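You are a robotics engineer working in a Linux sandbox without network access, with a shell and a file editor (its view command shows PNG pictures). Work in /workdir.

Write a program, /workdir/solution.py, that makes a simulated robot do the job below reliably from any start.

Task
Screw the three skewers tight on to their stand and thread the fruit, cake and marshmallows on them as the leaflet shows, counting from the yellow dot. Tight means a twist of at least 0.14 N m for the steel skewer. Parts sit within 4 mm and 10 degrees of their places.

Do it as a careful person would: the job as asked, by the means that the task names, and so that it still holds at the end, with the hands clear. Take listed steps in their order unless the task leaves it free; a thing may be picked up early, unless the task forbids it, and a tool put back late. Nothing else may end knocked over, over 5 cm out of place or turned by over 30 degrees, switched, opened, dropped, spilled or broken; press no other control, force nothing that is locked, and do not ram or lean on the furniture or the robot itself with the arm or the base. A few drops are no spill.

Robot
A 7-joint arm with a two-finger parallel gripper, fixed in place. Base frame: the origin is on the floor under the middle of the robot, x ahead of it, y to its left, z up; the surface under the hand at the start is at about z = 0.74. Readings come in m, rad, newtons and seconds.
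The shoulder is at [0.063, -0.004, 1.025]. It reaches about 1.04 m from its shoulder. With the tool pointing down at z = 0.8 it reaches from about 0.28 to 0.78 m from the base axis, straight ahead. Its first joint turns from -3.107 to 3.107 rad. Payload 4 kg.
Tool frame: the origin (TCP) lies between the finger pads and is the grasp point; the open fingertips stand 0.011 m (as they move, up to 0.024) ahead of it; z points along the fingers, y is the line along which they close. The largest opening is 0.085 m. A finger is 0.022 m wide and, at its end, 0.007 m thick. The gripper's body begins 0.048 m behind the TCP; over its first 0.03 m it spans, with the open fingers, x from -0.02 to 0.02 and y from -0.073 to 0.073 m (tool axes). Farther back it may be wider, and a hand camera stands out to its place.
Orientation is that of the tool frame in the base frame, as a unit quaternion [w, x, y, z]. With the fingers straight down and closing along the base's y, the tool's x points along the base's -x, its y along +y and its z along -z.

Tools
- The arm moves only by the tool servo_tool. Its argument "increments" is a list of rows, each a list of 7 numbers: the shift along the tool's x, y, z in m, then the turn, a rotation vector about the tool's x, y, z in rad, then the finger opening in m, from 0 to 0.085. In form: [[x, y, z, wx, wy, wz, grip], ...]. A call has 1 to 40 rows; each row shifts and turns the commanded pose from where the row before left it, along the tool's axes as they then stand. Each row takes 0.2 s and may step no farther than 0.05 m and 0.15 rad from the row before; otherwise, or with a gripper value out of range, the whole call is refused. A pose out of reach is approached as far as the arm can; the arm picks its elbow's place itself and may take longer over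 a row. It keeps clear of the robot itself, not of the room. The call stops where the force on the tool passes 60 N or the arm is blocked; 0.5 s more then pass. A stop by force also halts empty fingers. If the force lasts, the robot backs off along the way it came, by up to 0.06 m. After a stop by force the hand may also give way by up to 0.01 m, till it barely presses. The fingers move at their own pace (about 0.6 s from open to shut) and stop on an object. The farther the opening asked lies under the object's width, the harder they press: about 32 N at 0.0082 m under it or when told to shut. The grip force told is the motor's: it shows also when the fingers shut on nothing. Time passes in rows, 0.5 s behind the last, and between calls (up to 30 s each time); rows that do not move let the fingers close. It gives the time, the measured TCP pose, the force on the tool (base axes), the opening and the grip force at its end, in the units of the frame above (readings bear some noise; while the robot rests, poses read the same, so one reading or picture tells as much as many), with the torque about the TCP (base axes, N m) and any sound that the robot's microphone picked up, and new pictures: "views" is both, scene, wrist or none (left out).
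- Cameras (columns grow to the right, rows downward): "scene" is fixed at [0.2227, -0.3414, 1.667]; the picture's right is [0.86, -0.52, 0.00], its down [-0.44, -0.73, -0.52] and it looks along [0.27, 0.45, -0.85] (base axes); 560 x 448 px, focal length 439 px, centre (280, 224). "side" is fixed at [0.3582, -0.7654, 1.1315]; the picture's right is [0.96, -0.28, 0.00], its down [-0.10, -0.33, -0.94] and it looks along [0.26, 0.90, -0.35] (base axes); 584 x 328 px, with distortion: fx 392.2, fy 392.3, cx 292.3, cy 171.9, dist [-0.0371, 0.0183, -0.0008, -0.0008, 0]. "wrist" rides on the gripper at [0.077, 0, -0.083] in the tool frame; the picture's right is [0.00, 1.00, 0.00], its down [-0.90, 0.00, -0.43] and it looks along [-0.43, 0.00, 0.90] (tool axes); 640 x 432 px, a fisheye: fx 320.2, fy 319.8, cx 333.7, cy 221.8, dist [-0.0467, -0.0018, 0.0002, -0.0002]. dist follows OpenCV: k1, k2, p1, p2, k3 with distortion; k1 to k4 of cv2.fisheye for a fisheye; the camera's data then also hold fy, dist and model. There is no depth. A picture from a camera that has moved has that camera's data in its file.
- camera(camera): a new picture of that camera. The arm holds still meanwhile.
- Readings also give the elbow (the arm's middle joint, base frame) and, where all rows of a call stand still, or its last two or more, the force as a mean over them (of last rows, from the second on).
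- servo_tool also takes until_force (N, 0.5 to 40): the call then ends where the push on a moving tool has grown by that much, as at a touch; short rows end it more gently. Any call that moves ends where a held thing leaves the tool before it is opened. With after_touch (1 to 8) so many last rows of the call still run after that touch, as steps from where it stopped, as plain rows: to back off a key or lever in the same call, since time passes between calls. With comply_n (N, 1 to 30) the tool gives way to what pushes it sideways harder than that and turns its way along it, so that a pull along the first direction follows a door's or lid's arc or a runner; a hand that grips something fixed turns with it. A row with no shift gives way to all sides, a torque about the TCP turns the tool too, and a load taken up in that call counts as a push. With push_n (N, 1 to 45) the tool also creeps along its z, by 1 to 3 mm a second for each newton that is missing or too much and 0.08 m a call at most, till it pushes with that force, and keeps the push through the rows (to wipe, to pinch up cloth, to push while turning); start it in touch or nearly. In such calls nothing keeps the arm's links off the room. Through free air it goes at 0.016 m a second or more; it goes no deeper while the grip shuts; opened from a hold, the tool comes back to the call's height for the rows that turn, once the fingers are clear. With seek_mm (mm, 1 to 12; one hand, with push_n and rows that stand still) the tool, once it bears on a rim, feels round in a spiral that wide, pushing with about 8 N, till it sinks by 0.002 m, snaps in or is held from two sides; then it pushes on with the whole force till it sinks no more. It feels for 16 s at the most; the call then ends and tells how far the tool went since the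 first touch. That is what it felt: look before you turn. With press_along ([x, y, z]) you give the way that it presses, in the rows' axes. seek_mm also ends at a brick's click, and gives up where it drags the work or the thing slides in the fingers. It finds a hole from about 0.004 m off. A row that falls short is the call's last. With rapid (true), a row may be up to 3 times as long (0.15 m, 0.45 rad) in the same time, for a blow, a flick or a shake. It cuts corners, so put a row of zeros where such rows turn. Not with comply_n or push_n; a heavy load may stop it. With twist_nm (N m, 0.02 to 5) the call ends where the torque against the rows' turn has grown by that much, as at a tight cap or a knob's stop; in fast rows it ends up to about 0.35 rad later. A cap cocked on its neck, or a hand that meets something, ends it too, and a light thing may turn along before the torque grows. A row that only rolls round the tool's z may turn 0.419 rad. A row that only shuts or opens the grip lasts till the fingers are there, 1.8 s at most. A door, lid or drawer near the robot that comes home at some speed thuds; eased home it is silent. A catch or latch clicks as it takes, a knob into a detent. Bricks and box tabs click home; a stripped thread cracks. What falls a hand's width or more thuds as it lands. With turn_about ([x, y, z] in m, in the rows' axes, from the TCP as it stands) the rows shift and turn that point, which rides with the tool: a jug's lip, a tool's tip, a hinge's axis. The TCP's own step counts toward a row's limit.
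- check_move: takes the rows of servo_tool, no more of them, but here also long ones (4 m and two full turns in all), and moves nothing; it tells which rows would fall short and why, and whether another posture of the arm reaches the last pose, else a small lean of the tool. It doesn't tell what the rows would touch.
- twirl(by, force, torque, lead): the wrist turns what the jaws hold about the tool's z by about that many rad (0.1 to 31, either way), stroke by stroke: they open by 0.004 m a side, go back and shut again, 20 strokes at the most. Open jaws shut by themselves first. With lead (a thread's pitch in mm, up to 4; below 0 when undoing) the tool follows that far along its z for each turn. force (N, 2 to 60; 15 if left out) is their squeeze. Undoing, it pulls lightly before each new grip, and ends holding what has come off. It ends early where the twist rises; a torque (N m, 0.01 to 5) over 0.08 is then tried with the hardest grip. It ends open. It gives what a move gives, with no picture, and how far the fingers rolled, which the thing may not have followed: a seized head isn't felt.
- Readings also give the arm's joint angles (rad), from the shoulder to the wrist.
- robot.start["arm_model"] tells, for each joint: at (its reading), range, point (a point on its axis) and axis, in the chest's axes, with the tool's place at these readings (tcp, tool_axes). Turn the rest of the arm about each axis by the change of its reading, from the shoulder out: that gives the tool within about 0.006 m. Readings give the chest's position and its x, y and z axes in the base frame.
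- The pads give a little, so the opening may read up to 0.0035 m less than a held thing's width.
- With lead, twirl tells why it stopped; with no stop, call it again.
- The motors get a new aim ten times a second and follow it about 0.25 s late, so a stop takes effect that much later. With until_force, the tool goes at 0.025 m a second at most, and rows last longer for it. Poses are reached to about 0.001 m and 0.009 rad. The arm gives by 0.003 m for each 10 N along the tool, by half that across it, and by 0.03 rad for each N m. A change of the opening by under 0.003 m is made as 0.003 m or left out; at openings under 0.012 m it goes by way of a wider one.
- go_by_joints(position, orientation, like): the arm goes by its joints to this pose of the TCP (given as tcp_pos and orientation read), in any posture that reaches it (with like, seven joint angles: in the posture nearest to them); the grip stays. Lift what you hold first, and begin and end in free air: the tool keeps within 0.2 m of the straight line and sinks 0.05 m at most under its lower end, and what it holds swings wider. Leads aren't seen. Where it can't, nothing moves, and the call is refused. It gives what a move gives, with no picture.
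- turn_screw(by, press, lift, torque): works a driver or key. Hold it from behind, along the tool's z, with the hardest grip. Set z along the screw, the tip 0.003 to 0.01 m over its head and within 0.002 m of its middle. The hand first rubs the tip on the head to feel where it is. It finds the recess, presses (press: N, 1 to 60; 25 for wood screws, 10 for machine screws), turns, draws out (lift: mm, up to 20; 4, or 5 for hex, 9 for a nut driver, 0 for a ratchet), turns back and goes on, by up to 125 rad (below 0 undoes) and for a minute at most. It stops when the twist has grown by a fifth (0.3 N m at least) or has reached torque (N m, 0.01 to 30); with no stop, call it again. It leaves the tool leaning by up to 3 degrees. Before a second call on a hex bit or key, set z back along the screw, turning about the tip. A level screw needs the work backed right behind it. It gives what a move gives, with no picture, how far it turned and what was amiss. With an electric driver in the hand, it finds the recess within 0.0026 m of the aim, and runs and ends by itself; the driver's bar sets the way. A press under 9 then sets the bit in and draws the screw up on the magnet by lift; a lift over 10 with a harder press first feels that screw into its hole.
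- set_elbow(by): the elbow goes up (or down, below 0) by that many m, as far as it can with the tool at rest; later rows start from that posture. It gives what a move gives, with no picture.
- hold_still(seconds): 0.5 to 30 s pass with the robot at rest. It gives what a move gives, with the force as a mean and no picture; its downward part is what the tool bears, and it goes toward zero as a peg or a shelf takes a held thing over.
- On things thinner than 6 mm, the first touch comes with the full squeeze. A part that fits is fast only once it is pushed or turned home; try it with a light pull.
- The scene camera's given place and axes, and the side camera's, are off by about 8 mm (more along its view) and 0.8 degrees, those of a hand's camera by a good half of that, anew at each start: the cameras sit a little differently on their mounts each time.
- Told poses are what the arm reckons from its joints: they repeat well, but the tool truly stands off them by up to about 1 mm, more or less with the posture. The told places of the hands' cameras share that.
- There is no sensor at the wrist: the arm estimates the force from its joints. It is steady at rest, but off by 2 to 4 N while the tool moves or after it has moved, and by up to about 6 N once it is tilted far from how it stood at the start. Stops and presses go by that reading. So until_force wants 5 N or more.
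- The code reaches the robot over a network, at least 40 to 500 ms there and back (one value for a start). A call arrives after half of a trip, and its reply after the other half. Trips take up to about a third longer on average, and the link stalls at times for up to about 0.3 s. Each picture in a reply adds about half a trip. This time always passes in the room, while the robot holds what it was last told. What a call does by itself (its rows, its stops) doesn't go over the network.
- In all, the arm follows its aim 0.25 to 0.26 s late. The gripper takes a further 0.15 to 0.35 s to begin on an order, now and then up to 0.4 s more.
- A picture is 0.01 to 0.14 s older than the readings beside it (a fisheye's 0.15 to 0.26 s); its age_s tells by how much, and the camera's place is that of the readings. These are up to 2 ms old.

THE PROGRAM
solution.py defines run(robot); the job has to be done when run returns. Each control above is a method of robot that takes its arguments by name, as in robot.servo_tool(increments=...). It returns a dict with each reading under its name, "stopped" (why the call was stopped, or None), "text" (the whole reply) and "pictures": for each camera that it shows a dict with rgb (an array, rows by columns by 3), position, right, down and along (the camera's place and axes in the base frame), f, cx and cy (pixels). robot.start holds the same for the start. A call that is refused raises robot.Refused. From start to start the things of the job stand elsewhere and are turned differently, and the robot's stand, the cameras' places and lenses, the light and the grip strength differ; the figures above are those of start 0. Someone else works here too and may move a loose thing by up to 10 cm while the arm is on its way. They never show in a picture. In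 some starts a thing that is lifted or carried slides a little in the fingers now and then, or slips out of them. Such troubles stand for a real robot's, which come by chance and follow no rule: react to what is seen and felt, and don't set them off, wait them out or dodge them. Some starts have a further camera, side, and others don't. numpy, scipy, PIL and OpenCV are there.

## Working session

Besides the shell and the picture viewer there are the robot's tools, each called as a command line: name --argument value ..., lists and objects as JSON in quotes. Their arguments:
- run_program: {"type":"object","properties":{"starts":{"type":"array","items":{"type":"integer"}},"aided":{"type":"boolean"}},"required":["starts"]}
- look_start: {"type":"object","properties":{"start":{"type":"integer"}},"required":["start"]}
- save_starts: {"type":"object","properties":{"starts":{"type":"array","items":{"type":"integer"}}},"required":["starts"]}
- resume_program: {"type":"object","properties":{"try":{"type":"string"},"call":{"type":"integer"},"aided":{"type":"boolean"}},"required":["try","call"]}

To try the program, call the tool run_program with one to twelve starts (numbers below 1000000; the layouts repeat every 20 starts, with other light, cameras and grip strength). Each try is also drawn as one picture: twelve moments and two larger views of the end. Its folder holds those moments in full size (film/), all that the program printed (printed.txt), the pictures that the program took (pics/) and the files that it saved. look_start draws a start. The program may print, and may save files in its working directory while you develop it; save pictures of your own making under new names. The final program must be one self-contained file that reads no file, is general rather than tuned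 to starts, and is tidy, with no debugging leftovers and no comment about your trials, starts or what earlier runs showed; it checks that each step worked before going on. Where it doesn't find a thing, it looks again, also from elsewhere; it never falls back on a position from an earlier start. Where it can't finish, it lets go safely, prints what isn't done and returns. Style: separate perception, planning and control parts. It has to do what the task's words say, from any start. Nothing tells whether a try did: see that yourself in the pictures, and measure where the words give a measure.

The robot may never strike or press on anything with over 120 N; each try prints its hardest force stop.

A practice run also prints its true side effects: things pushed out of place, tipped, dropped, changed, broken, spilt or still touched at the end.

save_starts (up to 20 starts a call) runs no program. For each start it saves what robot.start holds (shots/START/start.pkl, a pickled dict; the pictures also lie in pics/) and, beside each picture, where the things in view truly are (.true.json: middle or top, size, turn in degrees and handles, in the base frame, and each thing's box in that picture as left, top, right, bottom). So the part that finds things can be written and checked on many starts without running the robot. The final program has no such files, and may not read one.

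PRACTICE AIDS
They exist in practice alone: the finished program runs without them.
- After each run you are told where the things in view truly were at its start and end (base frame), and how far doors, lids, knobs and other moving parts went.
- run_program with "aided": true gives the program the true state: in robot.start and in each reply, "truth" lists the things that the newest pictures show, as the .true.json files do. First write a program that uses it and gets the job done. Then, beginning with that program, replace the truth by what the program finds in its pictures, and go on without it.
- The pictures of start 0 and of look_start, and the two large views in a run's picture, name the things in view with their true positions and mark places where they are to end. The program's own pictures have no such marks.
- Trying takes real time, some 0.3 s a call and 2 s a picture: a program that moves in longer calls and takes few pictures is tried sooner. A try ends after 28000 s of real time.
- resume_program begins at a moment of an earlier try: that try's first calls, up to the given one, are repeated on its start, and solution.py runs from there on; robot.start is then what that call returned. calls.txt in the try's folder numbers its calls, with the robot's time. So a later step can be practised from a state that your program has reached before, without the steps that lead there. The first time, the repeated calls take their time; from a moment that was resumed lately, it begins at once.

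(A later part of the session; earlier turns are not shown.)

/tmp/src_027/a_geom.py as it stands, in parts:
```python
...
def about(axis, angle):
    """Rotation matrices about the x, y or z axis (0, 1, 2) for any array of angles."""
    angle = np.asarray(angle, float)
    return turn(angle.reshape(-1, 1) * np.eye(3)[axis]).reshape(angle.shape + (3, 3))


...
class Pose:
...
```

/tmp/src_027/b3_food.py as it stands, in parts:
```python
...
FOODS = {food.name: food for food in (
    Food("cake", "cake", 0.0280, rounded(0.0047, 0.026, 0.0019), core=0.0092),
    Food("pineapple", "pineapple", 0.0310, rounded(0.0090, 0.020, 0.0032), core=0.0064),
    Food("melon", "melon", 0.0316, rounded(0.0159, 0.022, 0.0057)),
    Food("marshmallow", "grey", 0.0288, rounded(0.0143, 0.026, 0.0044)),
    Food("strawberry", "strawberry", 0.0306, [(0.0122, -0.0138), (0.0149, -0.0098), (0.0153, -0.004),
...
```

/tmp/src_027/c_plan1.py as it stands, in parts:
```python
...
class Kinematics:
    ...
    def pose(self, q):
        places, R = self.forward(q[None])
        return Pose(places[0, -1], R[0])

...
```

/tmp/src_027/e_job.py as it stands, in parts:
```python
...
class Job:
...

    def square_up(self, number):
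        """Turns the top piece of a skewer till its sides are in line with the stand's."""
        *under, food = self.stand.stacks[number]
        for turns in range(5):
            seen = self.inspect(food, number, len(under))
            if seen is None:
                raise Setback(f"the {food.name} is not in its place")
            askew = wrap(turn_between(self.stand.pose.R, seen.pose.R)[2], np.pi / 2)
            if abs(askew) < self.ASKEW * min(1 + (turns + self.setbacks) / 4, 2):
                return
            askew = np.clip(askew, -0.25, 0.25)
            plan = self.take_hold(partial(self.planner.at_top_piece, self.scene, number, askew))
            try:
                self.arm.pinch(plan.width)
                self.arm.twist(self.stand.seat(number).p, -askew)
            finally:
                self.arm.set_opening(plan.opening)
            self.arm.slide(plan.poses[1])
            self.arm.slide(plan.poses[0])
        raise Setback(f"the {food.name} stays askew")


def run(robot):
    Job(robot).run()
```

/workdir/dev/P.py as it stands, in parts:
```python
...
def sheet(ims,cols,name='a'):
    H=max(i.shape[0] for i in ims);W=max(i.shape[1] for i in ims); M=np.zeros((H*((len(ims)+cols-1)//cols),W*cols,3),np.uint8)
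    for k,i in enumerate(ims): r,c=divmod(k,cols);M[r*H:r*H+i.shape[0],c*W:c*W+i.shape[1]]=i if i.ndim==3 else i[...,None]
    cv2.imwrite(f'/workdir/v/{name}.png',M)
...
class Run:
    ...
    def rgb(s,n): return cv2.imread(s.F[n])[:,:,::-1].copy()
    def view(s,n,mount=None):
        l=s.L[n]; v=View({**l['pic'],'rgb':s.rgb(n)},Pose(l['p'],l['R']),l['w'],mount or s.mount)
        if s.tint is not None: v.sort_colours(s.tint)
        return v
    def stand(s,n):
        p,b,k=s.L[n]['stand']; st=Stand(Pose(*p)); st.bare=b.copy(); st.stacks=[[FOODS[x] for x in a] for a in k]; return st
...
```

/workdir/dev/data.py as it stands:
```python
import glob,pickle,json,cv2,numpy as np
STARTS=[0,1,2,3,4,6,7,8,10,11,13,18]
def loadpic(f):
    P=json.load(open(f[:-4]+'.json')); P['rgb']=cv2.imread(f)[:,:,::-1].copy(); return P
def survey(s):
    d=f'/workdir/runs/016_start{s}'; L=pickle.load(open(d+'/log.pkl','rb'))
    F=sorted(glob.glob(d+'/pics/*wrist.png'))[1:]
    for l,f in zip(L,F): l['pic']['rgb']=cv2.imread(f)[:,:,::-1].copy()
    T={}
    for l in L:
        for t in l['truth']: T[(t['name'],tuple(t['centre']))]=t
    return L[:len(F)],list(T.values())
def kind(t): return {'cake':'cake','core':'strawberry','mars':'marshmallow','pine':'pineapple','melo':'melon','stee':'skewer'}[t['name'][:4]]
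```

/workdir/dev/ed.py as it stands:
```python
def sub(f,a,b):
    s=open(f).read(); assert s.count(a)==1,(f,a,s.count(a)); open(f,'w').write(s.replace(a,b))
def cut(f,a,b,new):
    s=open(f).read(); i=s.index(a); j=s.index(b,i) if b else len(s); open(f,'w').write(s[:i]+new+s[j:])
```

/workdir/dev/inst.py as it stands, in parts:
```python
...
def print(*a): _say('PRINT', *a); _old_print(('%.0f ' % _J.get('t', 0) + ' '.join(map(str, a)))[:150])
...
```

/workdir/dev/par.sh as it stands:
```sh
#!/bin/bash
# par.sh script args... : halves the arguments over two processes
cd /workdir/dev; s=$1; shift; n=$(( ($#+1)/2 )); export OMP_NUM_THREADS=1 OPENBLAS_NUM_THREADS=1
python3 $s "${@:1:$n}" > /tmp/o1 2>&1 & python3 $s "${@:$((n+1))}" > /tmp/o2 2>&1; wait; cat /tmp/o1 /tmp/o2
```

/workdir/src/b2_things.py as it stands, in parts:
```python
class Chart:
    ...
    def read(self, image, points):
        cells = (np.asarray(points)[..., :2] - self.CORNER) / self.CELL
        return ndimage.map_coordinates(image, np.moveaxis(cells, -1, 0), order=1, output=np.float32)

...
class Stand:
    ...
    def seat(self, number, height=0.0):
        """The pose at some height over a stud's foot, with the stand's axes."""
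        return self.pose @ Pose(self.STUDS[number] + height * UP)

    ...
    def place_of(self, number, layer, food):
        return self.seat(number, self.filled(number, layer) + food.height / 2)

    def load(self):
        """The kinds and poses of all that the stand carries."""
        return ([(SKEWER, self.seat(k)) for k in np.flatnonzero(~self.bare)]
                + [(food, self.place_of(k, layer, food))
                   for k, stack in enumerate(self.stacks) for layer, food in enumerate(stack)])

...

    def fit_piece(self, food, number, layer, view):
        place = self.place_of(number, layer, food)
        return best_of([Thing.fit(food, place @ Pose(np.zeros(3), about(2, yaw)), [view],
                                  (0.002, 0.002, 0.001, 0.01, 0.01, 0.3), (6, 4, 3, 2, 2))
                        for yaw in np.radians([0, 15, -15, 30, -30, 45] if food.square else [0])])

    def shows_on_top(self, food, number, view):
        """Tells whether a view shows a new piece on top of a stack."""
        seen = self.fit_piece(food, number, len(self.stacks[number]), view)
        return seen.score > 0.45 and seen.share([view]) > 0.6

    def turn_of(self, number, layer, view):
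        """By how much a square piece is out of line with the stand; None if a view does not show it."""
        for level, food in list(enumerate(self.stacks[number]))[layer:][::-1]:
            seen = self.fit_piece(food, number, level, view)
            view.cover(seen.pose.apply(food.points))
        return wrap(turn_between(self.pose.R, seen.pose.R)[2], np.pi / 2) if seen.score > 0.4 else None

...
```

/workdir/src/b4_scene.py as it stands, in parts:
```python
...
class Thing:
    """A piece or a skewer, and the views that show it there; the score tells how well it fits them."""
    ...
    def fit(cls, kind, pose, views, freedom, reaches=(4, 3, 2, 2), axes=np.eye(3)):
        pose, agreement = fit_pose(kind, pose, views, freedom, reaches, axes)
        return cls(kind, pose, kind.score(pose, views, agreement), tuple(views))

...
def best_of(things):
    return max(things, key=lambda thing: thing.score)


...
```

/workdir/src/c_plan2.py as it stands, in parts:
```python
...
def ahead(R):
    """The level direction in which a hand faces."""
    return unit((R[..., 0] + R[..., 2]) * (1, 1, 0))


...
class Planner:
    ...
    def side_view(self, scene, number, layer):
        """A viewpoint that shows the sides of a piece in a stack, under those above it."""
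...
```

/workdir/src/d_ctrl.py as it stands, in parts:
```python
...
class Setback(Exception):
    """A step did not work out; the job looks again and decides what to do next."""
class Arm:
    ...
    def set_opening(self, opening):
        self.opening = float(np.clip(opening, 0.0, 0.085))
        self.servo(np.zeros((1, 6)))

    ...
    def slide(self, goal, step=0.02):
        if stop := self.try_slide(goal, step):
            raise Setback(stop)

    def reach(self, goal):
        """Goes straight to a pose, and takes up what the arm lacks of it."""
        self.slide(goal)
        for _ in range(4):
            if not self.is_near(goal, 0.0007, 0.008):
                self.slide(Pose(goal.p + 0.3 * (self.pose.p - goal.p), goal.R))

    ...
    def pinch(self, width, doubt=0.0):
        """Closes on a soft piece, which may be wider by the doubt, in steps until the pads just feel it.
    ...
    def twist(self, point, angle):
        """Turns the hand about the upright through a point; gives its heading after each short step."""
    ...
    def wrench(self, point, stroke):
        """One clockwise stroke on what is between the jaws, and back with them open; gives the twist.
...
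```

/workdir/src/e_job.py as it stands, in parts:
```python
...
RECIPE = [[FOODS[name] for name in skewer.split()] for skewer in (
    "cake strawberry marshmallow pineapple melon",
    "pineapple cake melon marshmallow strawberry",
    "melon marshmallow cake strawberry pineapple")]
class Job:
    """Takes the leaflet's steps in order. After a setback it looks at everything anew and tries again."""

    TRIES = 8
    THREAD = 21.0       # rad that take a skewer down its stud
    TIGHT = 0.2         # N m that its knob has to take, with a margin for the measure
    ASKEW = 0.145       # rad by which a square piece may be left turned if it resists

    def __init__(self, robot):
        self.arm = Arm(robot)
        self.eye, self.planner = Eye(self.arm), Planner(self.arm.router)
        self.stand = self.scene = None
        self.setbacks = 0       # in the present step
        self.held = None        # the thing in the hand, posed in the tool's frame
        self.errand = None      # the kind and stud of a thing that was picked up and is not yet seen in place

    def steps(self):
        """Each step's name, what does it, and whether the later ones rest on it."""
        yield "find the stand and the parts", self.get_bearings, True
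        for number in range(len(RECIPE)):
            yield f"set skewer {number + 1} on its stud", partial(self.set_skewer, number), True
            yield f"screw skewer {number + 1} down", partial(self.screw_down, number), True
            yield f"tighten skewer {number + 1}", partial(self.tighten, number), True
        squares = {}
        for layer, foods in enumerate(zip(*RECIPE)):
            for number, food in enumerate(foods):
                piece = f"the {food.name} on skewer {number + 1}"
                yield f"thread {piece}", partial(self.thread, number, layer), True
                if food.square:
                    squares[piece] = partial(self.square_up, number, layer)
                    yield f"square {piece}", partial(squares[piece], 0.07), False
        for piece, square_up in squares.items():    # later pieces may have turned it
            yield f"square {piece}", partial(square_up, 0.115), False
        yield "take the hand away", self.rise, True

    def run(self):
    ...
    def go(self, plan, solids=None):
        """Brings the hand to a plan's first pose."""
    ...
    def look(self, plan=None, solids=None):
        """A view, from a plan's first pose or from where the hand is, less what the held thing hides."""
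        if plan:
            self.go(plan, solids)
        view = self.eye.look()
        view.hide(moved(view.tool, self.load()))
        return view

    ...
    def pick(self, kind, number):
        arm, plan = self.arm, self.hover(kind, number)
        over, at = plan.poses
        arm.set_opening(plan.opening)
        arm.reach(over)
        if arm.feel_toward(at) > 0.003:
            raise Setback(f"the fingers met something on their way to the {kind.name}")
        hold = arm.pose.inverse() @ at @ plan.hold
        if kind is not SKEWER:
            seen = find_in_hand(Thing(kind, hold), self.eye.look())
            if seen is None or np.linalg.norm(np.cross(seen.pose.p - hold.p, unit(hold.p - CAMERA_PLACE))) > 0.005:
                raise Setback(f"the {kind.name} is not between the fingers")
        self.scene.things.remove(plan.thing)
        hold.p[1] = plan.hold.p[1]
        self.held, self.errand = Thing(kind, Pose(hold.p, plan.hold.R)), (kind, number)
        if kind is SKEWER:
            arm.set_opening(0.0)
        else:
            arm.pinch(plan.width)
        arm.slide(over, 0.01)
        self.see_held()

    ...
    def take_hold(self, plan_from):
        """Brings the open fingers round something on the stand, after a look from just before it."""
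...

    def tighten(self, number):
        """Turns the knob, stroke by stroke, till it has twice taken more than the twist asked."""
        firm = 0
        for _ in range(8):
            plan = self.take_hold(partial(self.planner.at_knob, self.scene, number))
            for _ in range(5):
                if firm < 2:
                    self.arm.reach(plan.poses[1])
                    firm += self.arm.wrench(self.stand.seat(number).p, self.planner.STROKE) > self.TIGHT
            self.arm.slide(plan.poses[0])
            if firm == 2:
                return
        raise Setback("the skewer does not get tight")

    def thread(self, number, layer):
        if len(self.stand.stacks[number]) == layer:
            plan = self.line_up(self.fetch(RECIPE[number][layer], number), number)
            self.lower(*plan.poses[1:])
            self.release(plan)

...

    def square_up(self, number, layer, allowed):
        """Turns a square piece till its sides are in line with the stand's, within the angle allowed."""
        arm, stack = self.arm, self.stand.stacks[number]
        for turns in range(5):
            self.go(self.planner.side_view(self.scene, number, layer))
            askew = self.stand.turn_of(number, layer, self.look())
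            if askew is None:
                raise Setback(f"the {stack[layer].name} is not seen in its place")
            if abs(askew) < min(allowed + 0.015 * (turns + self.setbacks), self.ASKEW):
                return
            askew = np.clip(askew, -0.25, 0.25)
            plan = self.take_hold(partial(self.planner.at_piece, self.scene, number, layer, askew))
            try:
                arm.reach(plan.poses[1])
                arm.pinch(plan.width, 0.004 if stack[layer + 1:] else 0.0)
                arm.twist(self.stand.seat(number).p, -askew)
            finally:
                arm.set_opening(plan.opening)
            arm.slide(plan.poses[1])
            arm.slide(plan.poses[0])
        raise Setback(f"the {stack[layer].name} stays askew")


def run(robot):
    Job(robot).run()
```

View /workdir/v/a.png

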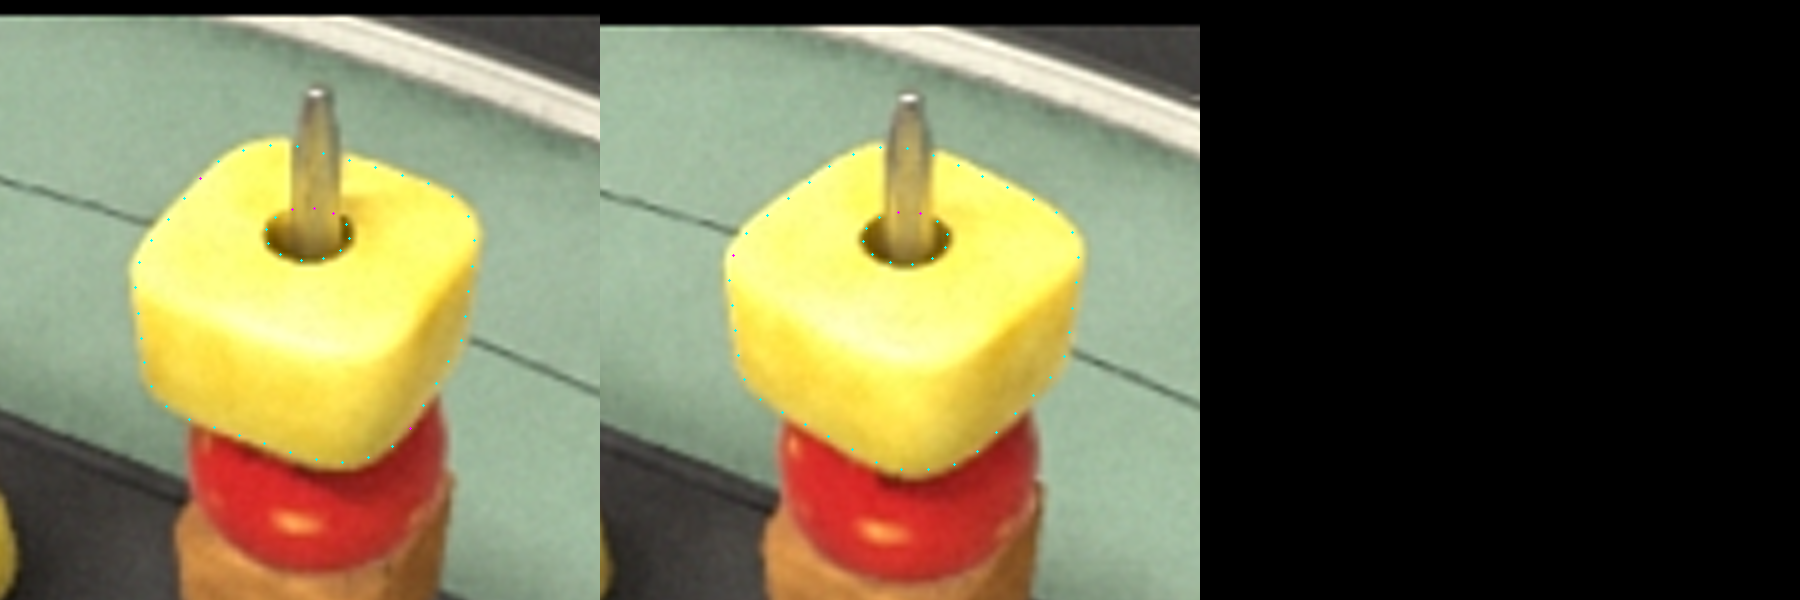

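```bash
cd /workdir && python3 - <<'E'
import pickle,glob,numpy as np,collections
G=collections.defaultdict(list)
for f in sorted(glob.glob('/workdir/runs/02[679]_*/log.pkl')):
    L=pickle.load(open(f,'rb')); last={}
    for l in L:
        if not l['stand']: continue
        (p,R),b,st=l['stand']
        for t in l['truth'] or []:
            q=(np.array(t['centre'])-p)@R; k=round(1-q[1]/0.08)
            if abs(q[0])<0.004 and abs(q[1]-0.08*(1-k))<0.004 and 0<=k<3 and 0.04<q[2]<0.16 and t['name'][:4]!='stee': last[k,t['name'][:4]]=min(t['tilt'],180-t['tilt']) if t['name'][:4]!='core' else t['tilt']
        if '029_start43' in f and (abs(l['t']-2077.3)<.1 or abs(l['t']-3009.4)<.1): print([t for t in l['truth'] if t['name'][:4]=='pine' and t['centre'][2]>0.88])
    for k in last: G[k].append(last[k])
for k in sorted(G): print(k,G[k])
E
```

```text
[{'name': 'pineapple chunk', 'centre': [0.584, -0.03, 0.888], 'size': [0.031, 0.031, 0.02], 'yaw': 0.0, 'tilt': 0, 'foot_top_z': [0.878, 0.898]}]
[{'name': 'pineapple chunk', 'centre': [0.585, -0.03, 0.888], 'size': [0.031, 0.031, 0.02], 'yaw': -12.0, 'tilt': 0, 'foot_top_z': [0.878, 0.898]}]
(0, 'cake') [0, 0, 0, 0, 0, 0, 0, 0, 0, 0, 0, 0, 0, 0, 0, 0, 0, 0, 0, 0]
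(0, 'core') [0, 0, 0, 0, 0, 0, 0, 0, 0, 0, 0, 0, 0, 0, 0, 0, 0, 0, 0]
(0, 'mars') [0, 0, 0, 0, 0, 0, 0, 0, 0, 0, 0, 0, 0, 0, 0, 0, 0, 0]
(0, 'melo') [0, 0, 0, 0, 0, 0, 0, 0, 0, 0, 0, 0, 0, 0, 0, 0, 0, 0]
(0, 'pine') [0, 0, 0, 0, 0, 0, 0, 0, 0, 0, 0, 0, 0, 0, 0, 0, 0, 0]
(1, 'cake') [0, 0, 0, 0, 0, 0, 0, 0, 0, 0, 0, 0, 0, 0, 0, 0, 0, 0, 0]
(1, 'core') [0, 0, 0, 0, 0, 0, 0, 0, 0, 0, 0, 0, 0, 0, 0, 0, 0, 0]
(1, 'mars') [0, 0, 0, 0, 0, 0, 0, 0, 0, 0, 0, 0, 0, 0, 0, 0, 0, 0]
(1, 'melo') [0, 0, 0, 0, 0, 0, 0, 0, 0, 0, 0, 0, 0, 0, 0, 0, 0, 0]
(1, 'pine') [0, 0, 0, 0, 0, 0, 0, 0, 0, 0, 0, 0, 0, 0, 0, 0, 0, 0, 0, 0]
(2, 'cake') [0, 0, 0, 0, 0, 0, 0, 0, 0, 0, 0, 0, 0, 0, 0, 0, 0, 0]
(2, 'core') [0, 0, 0, 0, 0, 0, 0, 0, 0, 0, 0, 0, 0, 0, 0, 0, 0, 0]
(2, 'mars') [0, 0, 0, 0, 0, 0, 0, 0, 0, 0, 0, 0, 0, 0, 0, 0, 0, 0]
(2, 'melo') [0, 0, 0, 0, 0, 0, 0, 0, 0, 0, 0, 0, 0, 0, 0, 0, 0, 0, 0]
(2, 'pine') [0, 0, 0, 0, 0, 0, 0, 0, 0, 0, 0, 0, 0, 0, 0, 0, 0, 0]
```

```bash
cd /workdir && cat > dev/t54.py <<'E'
exec(open('/workdir/dev/P.py').read())
for name in sys.argv[1:]:
    r=Run(name); out={}
    for n,l in r.L.items():
        if l['by'] and l['by'][0] in('square_up','has_arrived','inspect') or not l['by'] and l['stand']:
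            st=r.stand(n); v=r.view(n); top=bool(l['by']) and l['by'][0] in('has_arrived','inspect')
            if l['errand'] and l['errand'][0]!='skewer': st.stacks[l['errand'][1]].append(FOODS[l['errand'][0]])
            aim=v.pose.p[:2]+(0.075 if top else 0.12)*ahead(v.tool.R)[:2]; k=int(np.argmin([np.linalg.norm(st.seat(j).p[:2]-aim) for j in range(3)]))
            if not st.stacks[k] or not st.stacks[k][-1].square: continue
            layer=len(st.stacks[k])-1; c=st.place_of(k,layer,st.stacks[k][-1]).p
            if not top and abs(v.pose.p[2]-c[2]-0.12)>0.01 and abs(v.pose.p[2]-c[2]-0.15)>0.006: continue
            T=[t for t in l['truth'] if np.linalg.norm(t['centre']-c)<0.008 and t['name'][:4] in('cake','pine')]
            y=st.turn_of(k,layer,v)
            if T and y is not None:
                sy=np.degrees(np.arctan2(st.pose.R[1,0],st.pose.R[0,0])); e=(np.degrees(y)-T[0]['yaw']+sy+45)%90-45
                out.setdefault((k,layer),[]).append(('T' if top else 's%.0f:'%np.degrees(np.arctan2(*ahead(v.tool.R)[1::-1])))+'%.1f'%e)
    print(name,' | '.join('%d.%d '%k+' '.join(out[k]) for k in sorted(out)))
E
dev/par.sh t54.py 029_start39 029_start40 029_start41 029_start43 029_start44 029_start45 027_start33 027_start35 027_start36 027_start38 027_start47 027_start43
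```

```text
029_start39 0.0 T-1.2 s-6:1.6 | 0.3 T-0.3 s0:0.6 | 1.0 T1.4 s-12:0.3 | 1.1 T-0.8 s-11:-0.1 | 2.2 T-0.8 s-23:0.3 | 2.4 T0.9 s-17:0.5 s-17:0.4 s-17:0.3 s-17:-0.2 s-17:-1.7 s-17:-1.5
029_start40 0.0 T-1.3 s-6:0.4 s-6:-0.6 | 0.3 T0.1 s0:0.5 | 1.0 T-0.2 s-17:-0.5 | 1.1 T0.8 s-17:0.4 | 2.2 T0.0 s-29:0.3 | 2.4 T0.2 s-23:-2.4 s-23:1.4 s-23:0.0 s-23:-0.5 s-23:-1.7 s-23:-1.5 s-23:0.1 s-23:1.3
029_start41 0.0 T-0.5 s-40:2.3 | 0.3 T-0.1 s35:-0.5 | 1.0 T-0.3 s29:1.0 | 1.1 T-0.6 s23:-2.3 | 2.2 T-0.9 s11:-1.0 | 2.4 T-0.7 s11:2.1 s12:0.4 s11:0.4 s11:0.5
029_start43 0.0 T0.3 s-29:0.8 | 0.3 T-0.0 s-17:-0.6 | 1.0 T0.4 s-29:-1.4 | 1.1 T1.2 s-29:1.0 | 2.2 T-0.3 s34:-0.4 | 2.4 T-0.1 s28:1.3 s29:0.6 s29:4.6 s29:-0.4 s29:3.0 s29:0.0 s29:-0.6 s29:0.7 s29:4.5 s28:0.9
029_start44 0.0 T-0.3 | 0.3 T-0.0 s0:-0.1 | 1.0 T-1.8 s-11:-0.4 | 1.1 T0.8 s-11:-0.5 | 2.2 T0.7 s-17:0.2 | 2.4 T-1.0 s-17:-0.4 s-17:0.5 s-17:-1.3 s-17:-0.2 s-17:0.8 s-17:-0.8 s-17:0.6 s-17:-1.7
029_start45 0.0 T0.5 s-11:1.2 | 0.3 T0.9 s-11:-0.5 | 1.0 T-0.4 s-29:-0.6 | 1.1 T1.9 s-23:-0.7 | 2.2 T-0.2 s-34:-0.3 | 2.4 T0.4 s-35:-0.2 s-34:-0.6 s-34:-0.7 s-35:0.1 s-34:-1.4 s-34:-1.7 s-34:-1.8
027_start33 0.0 T-0.4 T-0.9 | 0.3 T-0.1 T0.3 | 1.0 T-0.5 T-0.3 | 1.1 T-1.0 T0.0 | 2.2 T-0.4 T-0.1 | 2.4 T-0.1 T-0.3
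027_start35 0.0 T0.9 T-1.2 | 0.3 T0.6 T0.2 | 1.0 T0.7 T0.9 T-1.2 | 1.1 T-0.4 T3.1 T-2.5 | 2.2 T-0.4 T-0.3 | 2.4 T0.2 T0.5
027_start36 0.0 T0.6 T0.9 | 0.3 T0.7 T0.7 | 1.0 T0.8 T0.5 | 1.1 T1.1 T1.1 | 2.2 T-1.0 T-0.6 | 2.4 T-1.8 T-1.5
027_start38 0.0 T0.2 T0.1 | 0.3 T-0.2 T0.1 | 1.0 T0.0 T-0.3 | 1.1 T-0.9 T0.5 | 2.2 T0.1 T0.4 | 2.4 T-2.2 T-1.3 T1.5 T-0.6
027_start47 0.0 T-0.3 T-0.2 | 0.3 T-0.7 T-0.0 | 1.0 T1.9 T-1.9 | 1.1 T1.6 T-0.6 | 2.2 T-0.6 T-0.3 | 2.4 T0.1 T0.2
027_start43 0.0 T-1.1 T-0.6 | 0.3 T0.4 T0.5 | 1.0 T0.2 T0.8 | 1.1 T-1.8 T1.3 | 2.2 T1.2 T0.8 T0.8 | 2.4 T-0.2 T-0.0
```

```bash
cd /workdir && cat > /tmp/p3.py <<'E'
exec(open('/workdir/dev/ed.py').read())
f='src/b2_things.py'
cut(f,'    def fit_piece(self, food, number','    def shows_on_top','''    def fit_piece(self, food, number, layer, view):
        place, freedom = self.place_of(number, layer, food), (0.002, 0.002, 0.001, 0.01, 0.01, 0.3)
        rough = best_of([Thing.fit(food, place @ Pose(np.zeros(3), about(2, yaw)), [view], freedom, (6, 4, 3, 2))
                         for yaw in np.radians([0, 15, -15, 30, -30, 45] if food.square else [0])])
        return Thing.fit(food, rough.pose, [view], freedom, (3, 3, 3, 2))

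''')
E
python3 /tmp/p3.py; cat > dev/t55.py <<'E'
exec(open('/workdir/dev/P.py').read())
import re,collections
G=collections.defaultdict(list)
for name in sys.argv[1:]:
    r=Run(name)
    for l in open(r.d+'/dev.txt'):
        m=re.search(r'([\d.]+) +turn (\d) (\d) (\d) (\S+) true \[(.*)\]',l)
        if m and m[6]:
            n=min(r.L,key=lambda n:abs(r.L[n]['t']-float(m[1]))); st=r.stand(n); k,layer=int(m[2]),int(m[3])
            y=st.turn_of(k,layer,r.view(n)); G[(RECIPE[k][layer].name,int(m[4])-layer>1)].append(np.degrees(y)-float(m[6]))
for k in sorted(G): e=np.array(G[k]); print(k,len(e),'mean %.1f sd %.2f'%(e.mean(),e.std()),np.sort(abs(e))[-4:].round(1))
E
dev/par.sh t55.py 029_start39 029_start40 029_start41 029_start43 029_start44 029_start45
```

```text
('cake', False) 10 mean 0.2 sd 0.58 [0.6 0.9 0.9 1. ]
('cake', True) 48 mean 0.1 sd 0.56 [1.2 1.2 1.2 1.3]
('pineapple', False) 24 mean -0.3 sd 0.71 [1.1 1.5 1.7 1.7]
('pineapple', True) 26 mean 0.6 sd 1.11 [2.1 2.4 2.5 3. ]
('cake', False) 9 mean 0.4 sd 0.56 [0.5 1.1 1.1 1.1]
('cake', True) 43 mean 0.4 sd 0.82 [1.8 1.9 1.9 2.6]
('pineapple', False) 31 mean 0.2 sd 1.10 [2.  2.2 2.3 2.4]
('pineapple', True) 25 mean 0.0 sd 0.79 [1.3 1.4 1.5 1.6]
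```

```bash
cd /workdir && for r in runs/029_*; do sed -n '/ROUND 0/,$p' $r/dev.txt | grep "STEP final\|  turn\|DISTURB" | awk '{ if($2=="STEP") {printf "| %s.%s:", $4,$5; f=1} else if($2=="DISTURB") {printf " D%s.%s(%s)", $3,$4,$5; f=0} else if (f) printf " %s", $8}' | tr -d '[]' | sed 's/\.0 / /g'; echo; done; python3 - <<'E'
import re,glob,collections,numpy as np
F=[];n=[]
for f in glob.glob('/workdir/runs/029_*/dev.txt'):
    for l in open(f):
        if '   pinch' in l:
            c=re.findall(r'([\d.]+):([\d.]+)/([\d.]+)',l); m=max(max(float(a),float(b)) for _,a,b in c); F.append(m); n.append(len(c))
            if m>3: print(f.split('/')[3],l.strip()[:300])
print(len(F),np.percentile(F,[0,5,25,50,75,95,100]),np.percentile(n,[50,90,100]))
E
for r in runs/029_*; do echo -n "$(basename $r) "; grep "wrench\|STEP tighten" $r/dev.txt | awk '{if($2=="STEP") printf "| "; else printf "%s ", $3}' | cut -c1-150; echo; done | grep -v '^$'
```

```text
 D2.4(20.1) D2.2(-21.2) D1.0(15.1)| 0.0: 1.0| 1.0: 11 -3.0| 1.1: 2.0| 2.2: -17 -4.0| 0.3: 1.0| 2.4: 13 -3.9 2.1 D1.1(-22.9) D0.0(17.6) D1.0(16.3)| 0.0: 13 1.0| 1.0: -2.0| 1.1: -6.0| 2.2: -4.0| 0.3: 1.0| 2.4: -4.0
 D1.1(22.8) Dfailed.no(pose) D2.4(-12.4) D2.2(21.9)| 0.0: 0.1| 1.0: 1.1| 1.1: 2.1| 2.2: 23.1 3.0| 0.3: 1.0| 2.4: -11 1.9 1.9 D2.4(14.6) D0.0(16.6) D2.2(-22.0)| 0.0: 15 3.9| 1.0: 0.9| 1.1: 1.9| 2.2: -15.1 0.9| 0.3: 4.9 3.8| 2.4: 13.8 1.0
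 D2.2(18.4) D0.3(18.3) D1.1(-14.8)| 0.0: 0.2| 1.0: 3.2| 1.1: -7.8 0.2| 2.2: 16.2 0.2| 0.3: 5.2| 2.4: 0.2 0.2 D2.2(-17.0) D0.3(20.5) D1.1(-13.5)| 0.0: 0.2| 1.0: 3.2| 1.1: -12.8 -12.8 -1.9| 2.2: -19.9 0.2| 0.3: 25.2 10.2 -1.8| 2.4: -1.8
 D1.1(14.2) D2.4(-22.0) D0.0(-22.5) Dfailed.out(of)| 0.0: -19 -4.2| 1.0: -1.2| 1.1: 13.8 3.9| 2.2: -1.1| 0.3: -5.1| 2.4: -24.1 -11.1 -6 -5 D0.3(-22.2) D2.4(-19.0) D2.2(-18.8)| 0.0: -3.9| 1.0: -0.9| 1.1: 4.1| 2.2: -14.9 -3.0| 0.3: -15 -2.1| 2.4: -27.1 -12.1 -4.0
 D1.0(13.2) D2.2(-15.8) D2.4(15.7)| 0.0: -3.5| 1.0: 14.5 0.5| 1.1: -0.5| 2.2: -13.5 -2.7| 0.3: -0.7| 2.4: 17.3 3.5 3.5 D2.4(17.8) D0.3(17.6) D1.1(-14.4)| 0.0: -3.5| 1.0: 0.5| 1.1: -13.5 -3.9| 2.2: -1.9| 0.3: 5.1| 2.4: 21.1 7.3
 D1.1(-17.2) D1.0(20.1) Dfailed.no(pose) D0.3(-13.7)| 0.0: -2.2| 1.0: -0.2| 1.1: -20.2 -4.3| 2.2: 0.7| 0.3: -2.3| 2.4: -0.3 0.7 D2.2(14.2) D2.4(-21.1) D1.1(-12.6)| 0.0: -2.1| 1.0: -0.1| 1.1: -16.1 -3.3| 2.2: 11.7 3.8| 0.3: -2.2| 2.4: -20.2 -10.1 -3.1
029_start41 1858.4     pinch 27.6 27.20:3.0/3.2
166 [0.6 0.6 0.9 1.1 1.5 2.1 3.2] [ 3. 15. 20.]
029_start39 | 0.132 0.259 0.292 | 0.256 0.247 | 0.229 0.338 
029_start40 | 0.443 0.548 | 0.365 0.357 | 0.307 0.54 
029_start41 | 0.413 0.401 | 0.156 0.429 0.342 | 0.264 0.426 
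029_start43 | 0.271 0.305 | 0.307 0.302 | 0.349 0.339 
029_start44 | 0.47 0.544 | 0.369 0.462 | 0.424 0.514 
029_start45 | 0.215 0.295 | 0.219 0.417 | 0.31 0.436 
```

```bash
cd /workdir && cat > /tmp/p4.py <<'E'
exec(open('/workdir/dev/ed.py').read())
f='src/e_job.py'
sub(f,'''    ASKEW = 0.145       # rad by which a square piece may be left turned if it resists
''','''    ASKEW = 0.09        # rad by which a square piece may be left turned; half as much again if it resists
''')
cut(f,'        squares = {}','        yield "take the hand away"','''        squarings = [(f"square the pieces on skewer {number + 1}", partial(self.square_up, number), False)
                     for number in range(len(RECIPE))]
        for layer, foods in enumerate(zip(*RECIPE)):
            for number, food in enumerate(foods):
                yield f"thread the {food.name} on skewer {number + 1}", partial(self.thread, number, layer), True
                if food.square:
                    yield squarings[number]
        yield from squarings    # later pieces may have turned those under them
''')
cut(f,'    def tighten(self, number):','    def thread(self','''    def tighten(self, number):
        """Turns the knob, stroke by stroke, till it has twice taken more than the twist asked."""
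        firm = 0
        for stroke in range(40):
            if stroke % 5 == 0:
                plan = self.take_hold(partial(self.planner.at_knob, self.scene, number))
            self.arm.reach(plan.poses[1])
            firm += self.arm.wrench(self.stand.seat(number).p, self.planner.STROKE) > self.TIGHT
            if firm == 2 or stroke % 5 == 4:
                self.arm.slide(plan.poses[0])
            if firm == 2:
                return
        raise Setback("the skewer does not get tight")

''')
cut(f,'    def square_up(self','\n\ndef run(robot)','''    def square_up(self, number):
        """Turns a skewer's square pieces, the lowest first, till all their sides are in line with the stand's."""
        for turns in range(10):
            allowed = self.ASKEW * min(1 + (turns + 2 * self.setbacks) / 12, 1.5)
            layer, askew = next((seen for seen in self.turns_of(number) if abs(seen[1]) > allowed), (None, 0.0))
            if layer is None:
                return
            self.turn_piece(number, layer, np.clip(askew, -0.25, 0.25))
        raise Setback("a piece stays askew")

    def turns_of(self, number):
        """Looks at a skewer's square pieces one by one; gives the layer of each and how far it is turned."""
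        for layer, food in enumerate(self.stand.stacks[number]):
            if food.square:
                self.go(self.planner.side_view(self.scene, number, layer))
                askew = self.stand.turn_of(number, layer, self.look())
                if askew is None:
                    raise Setback(f"the {food.name} is not seen in its place")
                yield layer, askew

    def turn_piece(self, number, layer, askew):
        arm, covered = self.arm, layer + 1 < len(self.stand.stacks[number])
        plan = self.take_hold(partial(self.planner.at_piece, self.scene, number, layer, askew))
        try:
            arm.reach(plan.poses[1])
            arm.pinch(plan.width, 0.004 * covered)
            arm.twist(self.stand.seat(number).p, -askew)
        finally:
            arm.set_opening(plan.opening)
        arm.slide(plan.poses[1])
        arm.slide(plan.poses[0])
''')
E
python3 /tmp/p4.py; sed -n '/def line_up/,/def release/p' src/e_job.py
```

```text
    def line_up(self, plan, number):
        """Brings the held thing right over its stud, and aims anew for as long as looks call for it."""
        confirmed = False
        for _ in range(5):
            self.go(plan)
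            confirmed |= self.stand.confirm([self.see_held()])
            if not confirmed:       # the hand may hide it
                self.confirm_stand(self.look(self.planner.inspection(self.stand, number)))
                confirmed = True
            plan = self.planner.delivery(self.scene, self.held, self.arm.width, number, self.arm.joints)
            if plan and self.arm.is_near(plan.poses[0], 0.015, 0.2):
                self.arm.reach(plan.poses[1])
                aimed = self.held.pose
                self.see_held()
                if np.linalg.norm((self.arm.pose.R @ (self.held.pose.p - aimed.p))[:2]) < 0.0012:
                    return plan
        raise Setback(f"the {self.held.kind.name} does not sit still in the hand")

    def release(self, plan):
```

```bash
cd /workdir && cat > dev/t56.py <<'E'
exec(open('/workdir/dev/P.py').read())
ims=[]
for name in ('029_start41','027_start47'):
    r=Run(name); t=[float(l.split()[0]) for l in open(r.d+'/dev.txt') if 'not between' in l][0]
    n=min(r.L,key=lambda n:abs(r.L[n]['t']-t)); ns=list(r.L); m=ns[ns.index(n)-1]
    for k in (m,n): ims.append(r.rgb(k)[:,:,::-1]); print(name,k,[(t['name'][:4],t['centre'],t['tilt']) for t in r.L[k]['truth'] if np.linalg.norm(t['centre'][:2]-r.L[n]['p'][:2])<0.12],r.L[k]['p'].round(3))
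sheet(ims,2)
E
python3 dev/t56.py; grep -B7 "not between" runs/027_start47/dev.txt | grep -v " pic " | cut -c1-200
```

```text
029_start41 1008 [('core', [0.584, -0.02, 0.816], 0), ('mars', [0.585, -0.021, 0.843], 0), ('pine', [0.585, -0.02, 0.866], 0), ('melo', [0.585, -0.02, 0.887], 0), ('cake', [0.585, -0.021, 0.789], 0), ('core', [0.64, 0.04, 0.754], 91), ('stee', [0.585, -0.02, 0.837], 0)] [0.622 0.053 0.85 ]
029_start41 1013 [('core', [0.584, -0.02, 0.816], 0), ('mars', [0.585, -0.021, 0.843], 0), ('pine', [0.585, -0.02, 0.866], 0), ('melo', [0.585, -0.02, 0.887], 0), ('cake', [0.585, -0.021, 0.789], 0), ('core', [0.64, 0.04, 0.754], 91), ('stee', [0.585, -0.02, 0.837], 0)] [0.642 0.049 0.771]
027_start47 926 [('melo', [0.761, 0.027, 0.751], 0)] [0.754 0.026 0.85 ]
027_start47 935 [('melo', [0.735, -0.061, 0.751], 0)] [0.755 0.025 0.769]
 1619.9 STEP thread the melon on skewer 1
 1619.9     plan grasp az-0 lean30 roll0 cost 0.5 op47 at [0.755, 0.026, 0.769] 0.1s
 1628.5     refine melon True [0.761, 0.026, 0.751] tilt 0 [('err', [-0.3, -1.2, 0.4], 'yaw', 125.0, 'tilt', 0)] 0.1s
 1628.5     plan grasp az-0 lean30 roll0 cost 0.3 op47 at [0.755, 0.026, 0.769] 0.1s
 1639.2     hand melon NONE f 0.1 0.2s
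 1639.2 PRINT thread the melon on skewer 1: the melon is not between the fingers
```

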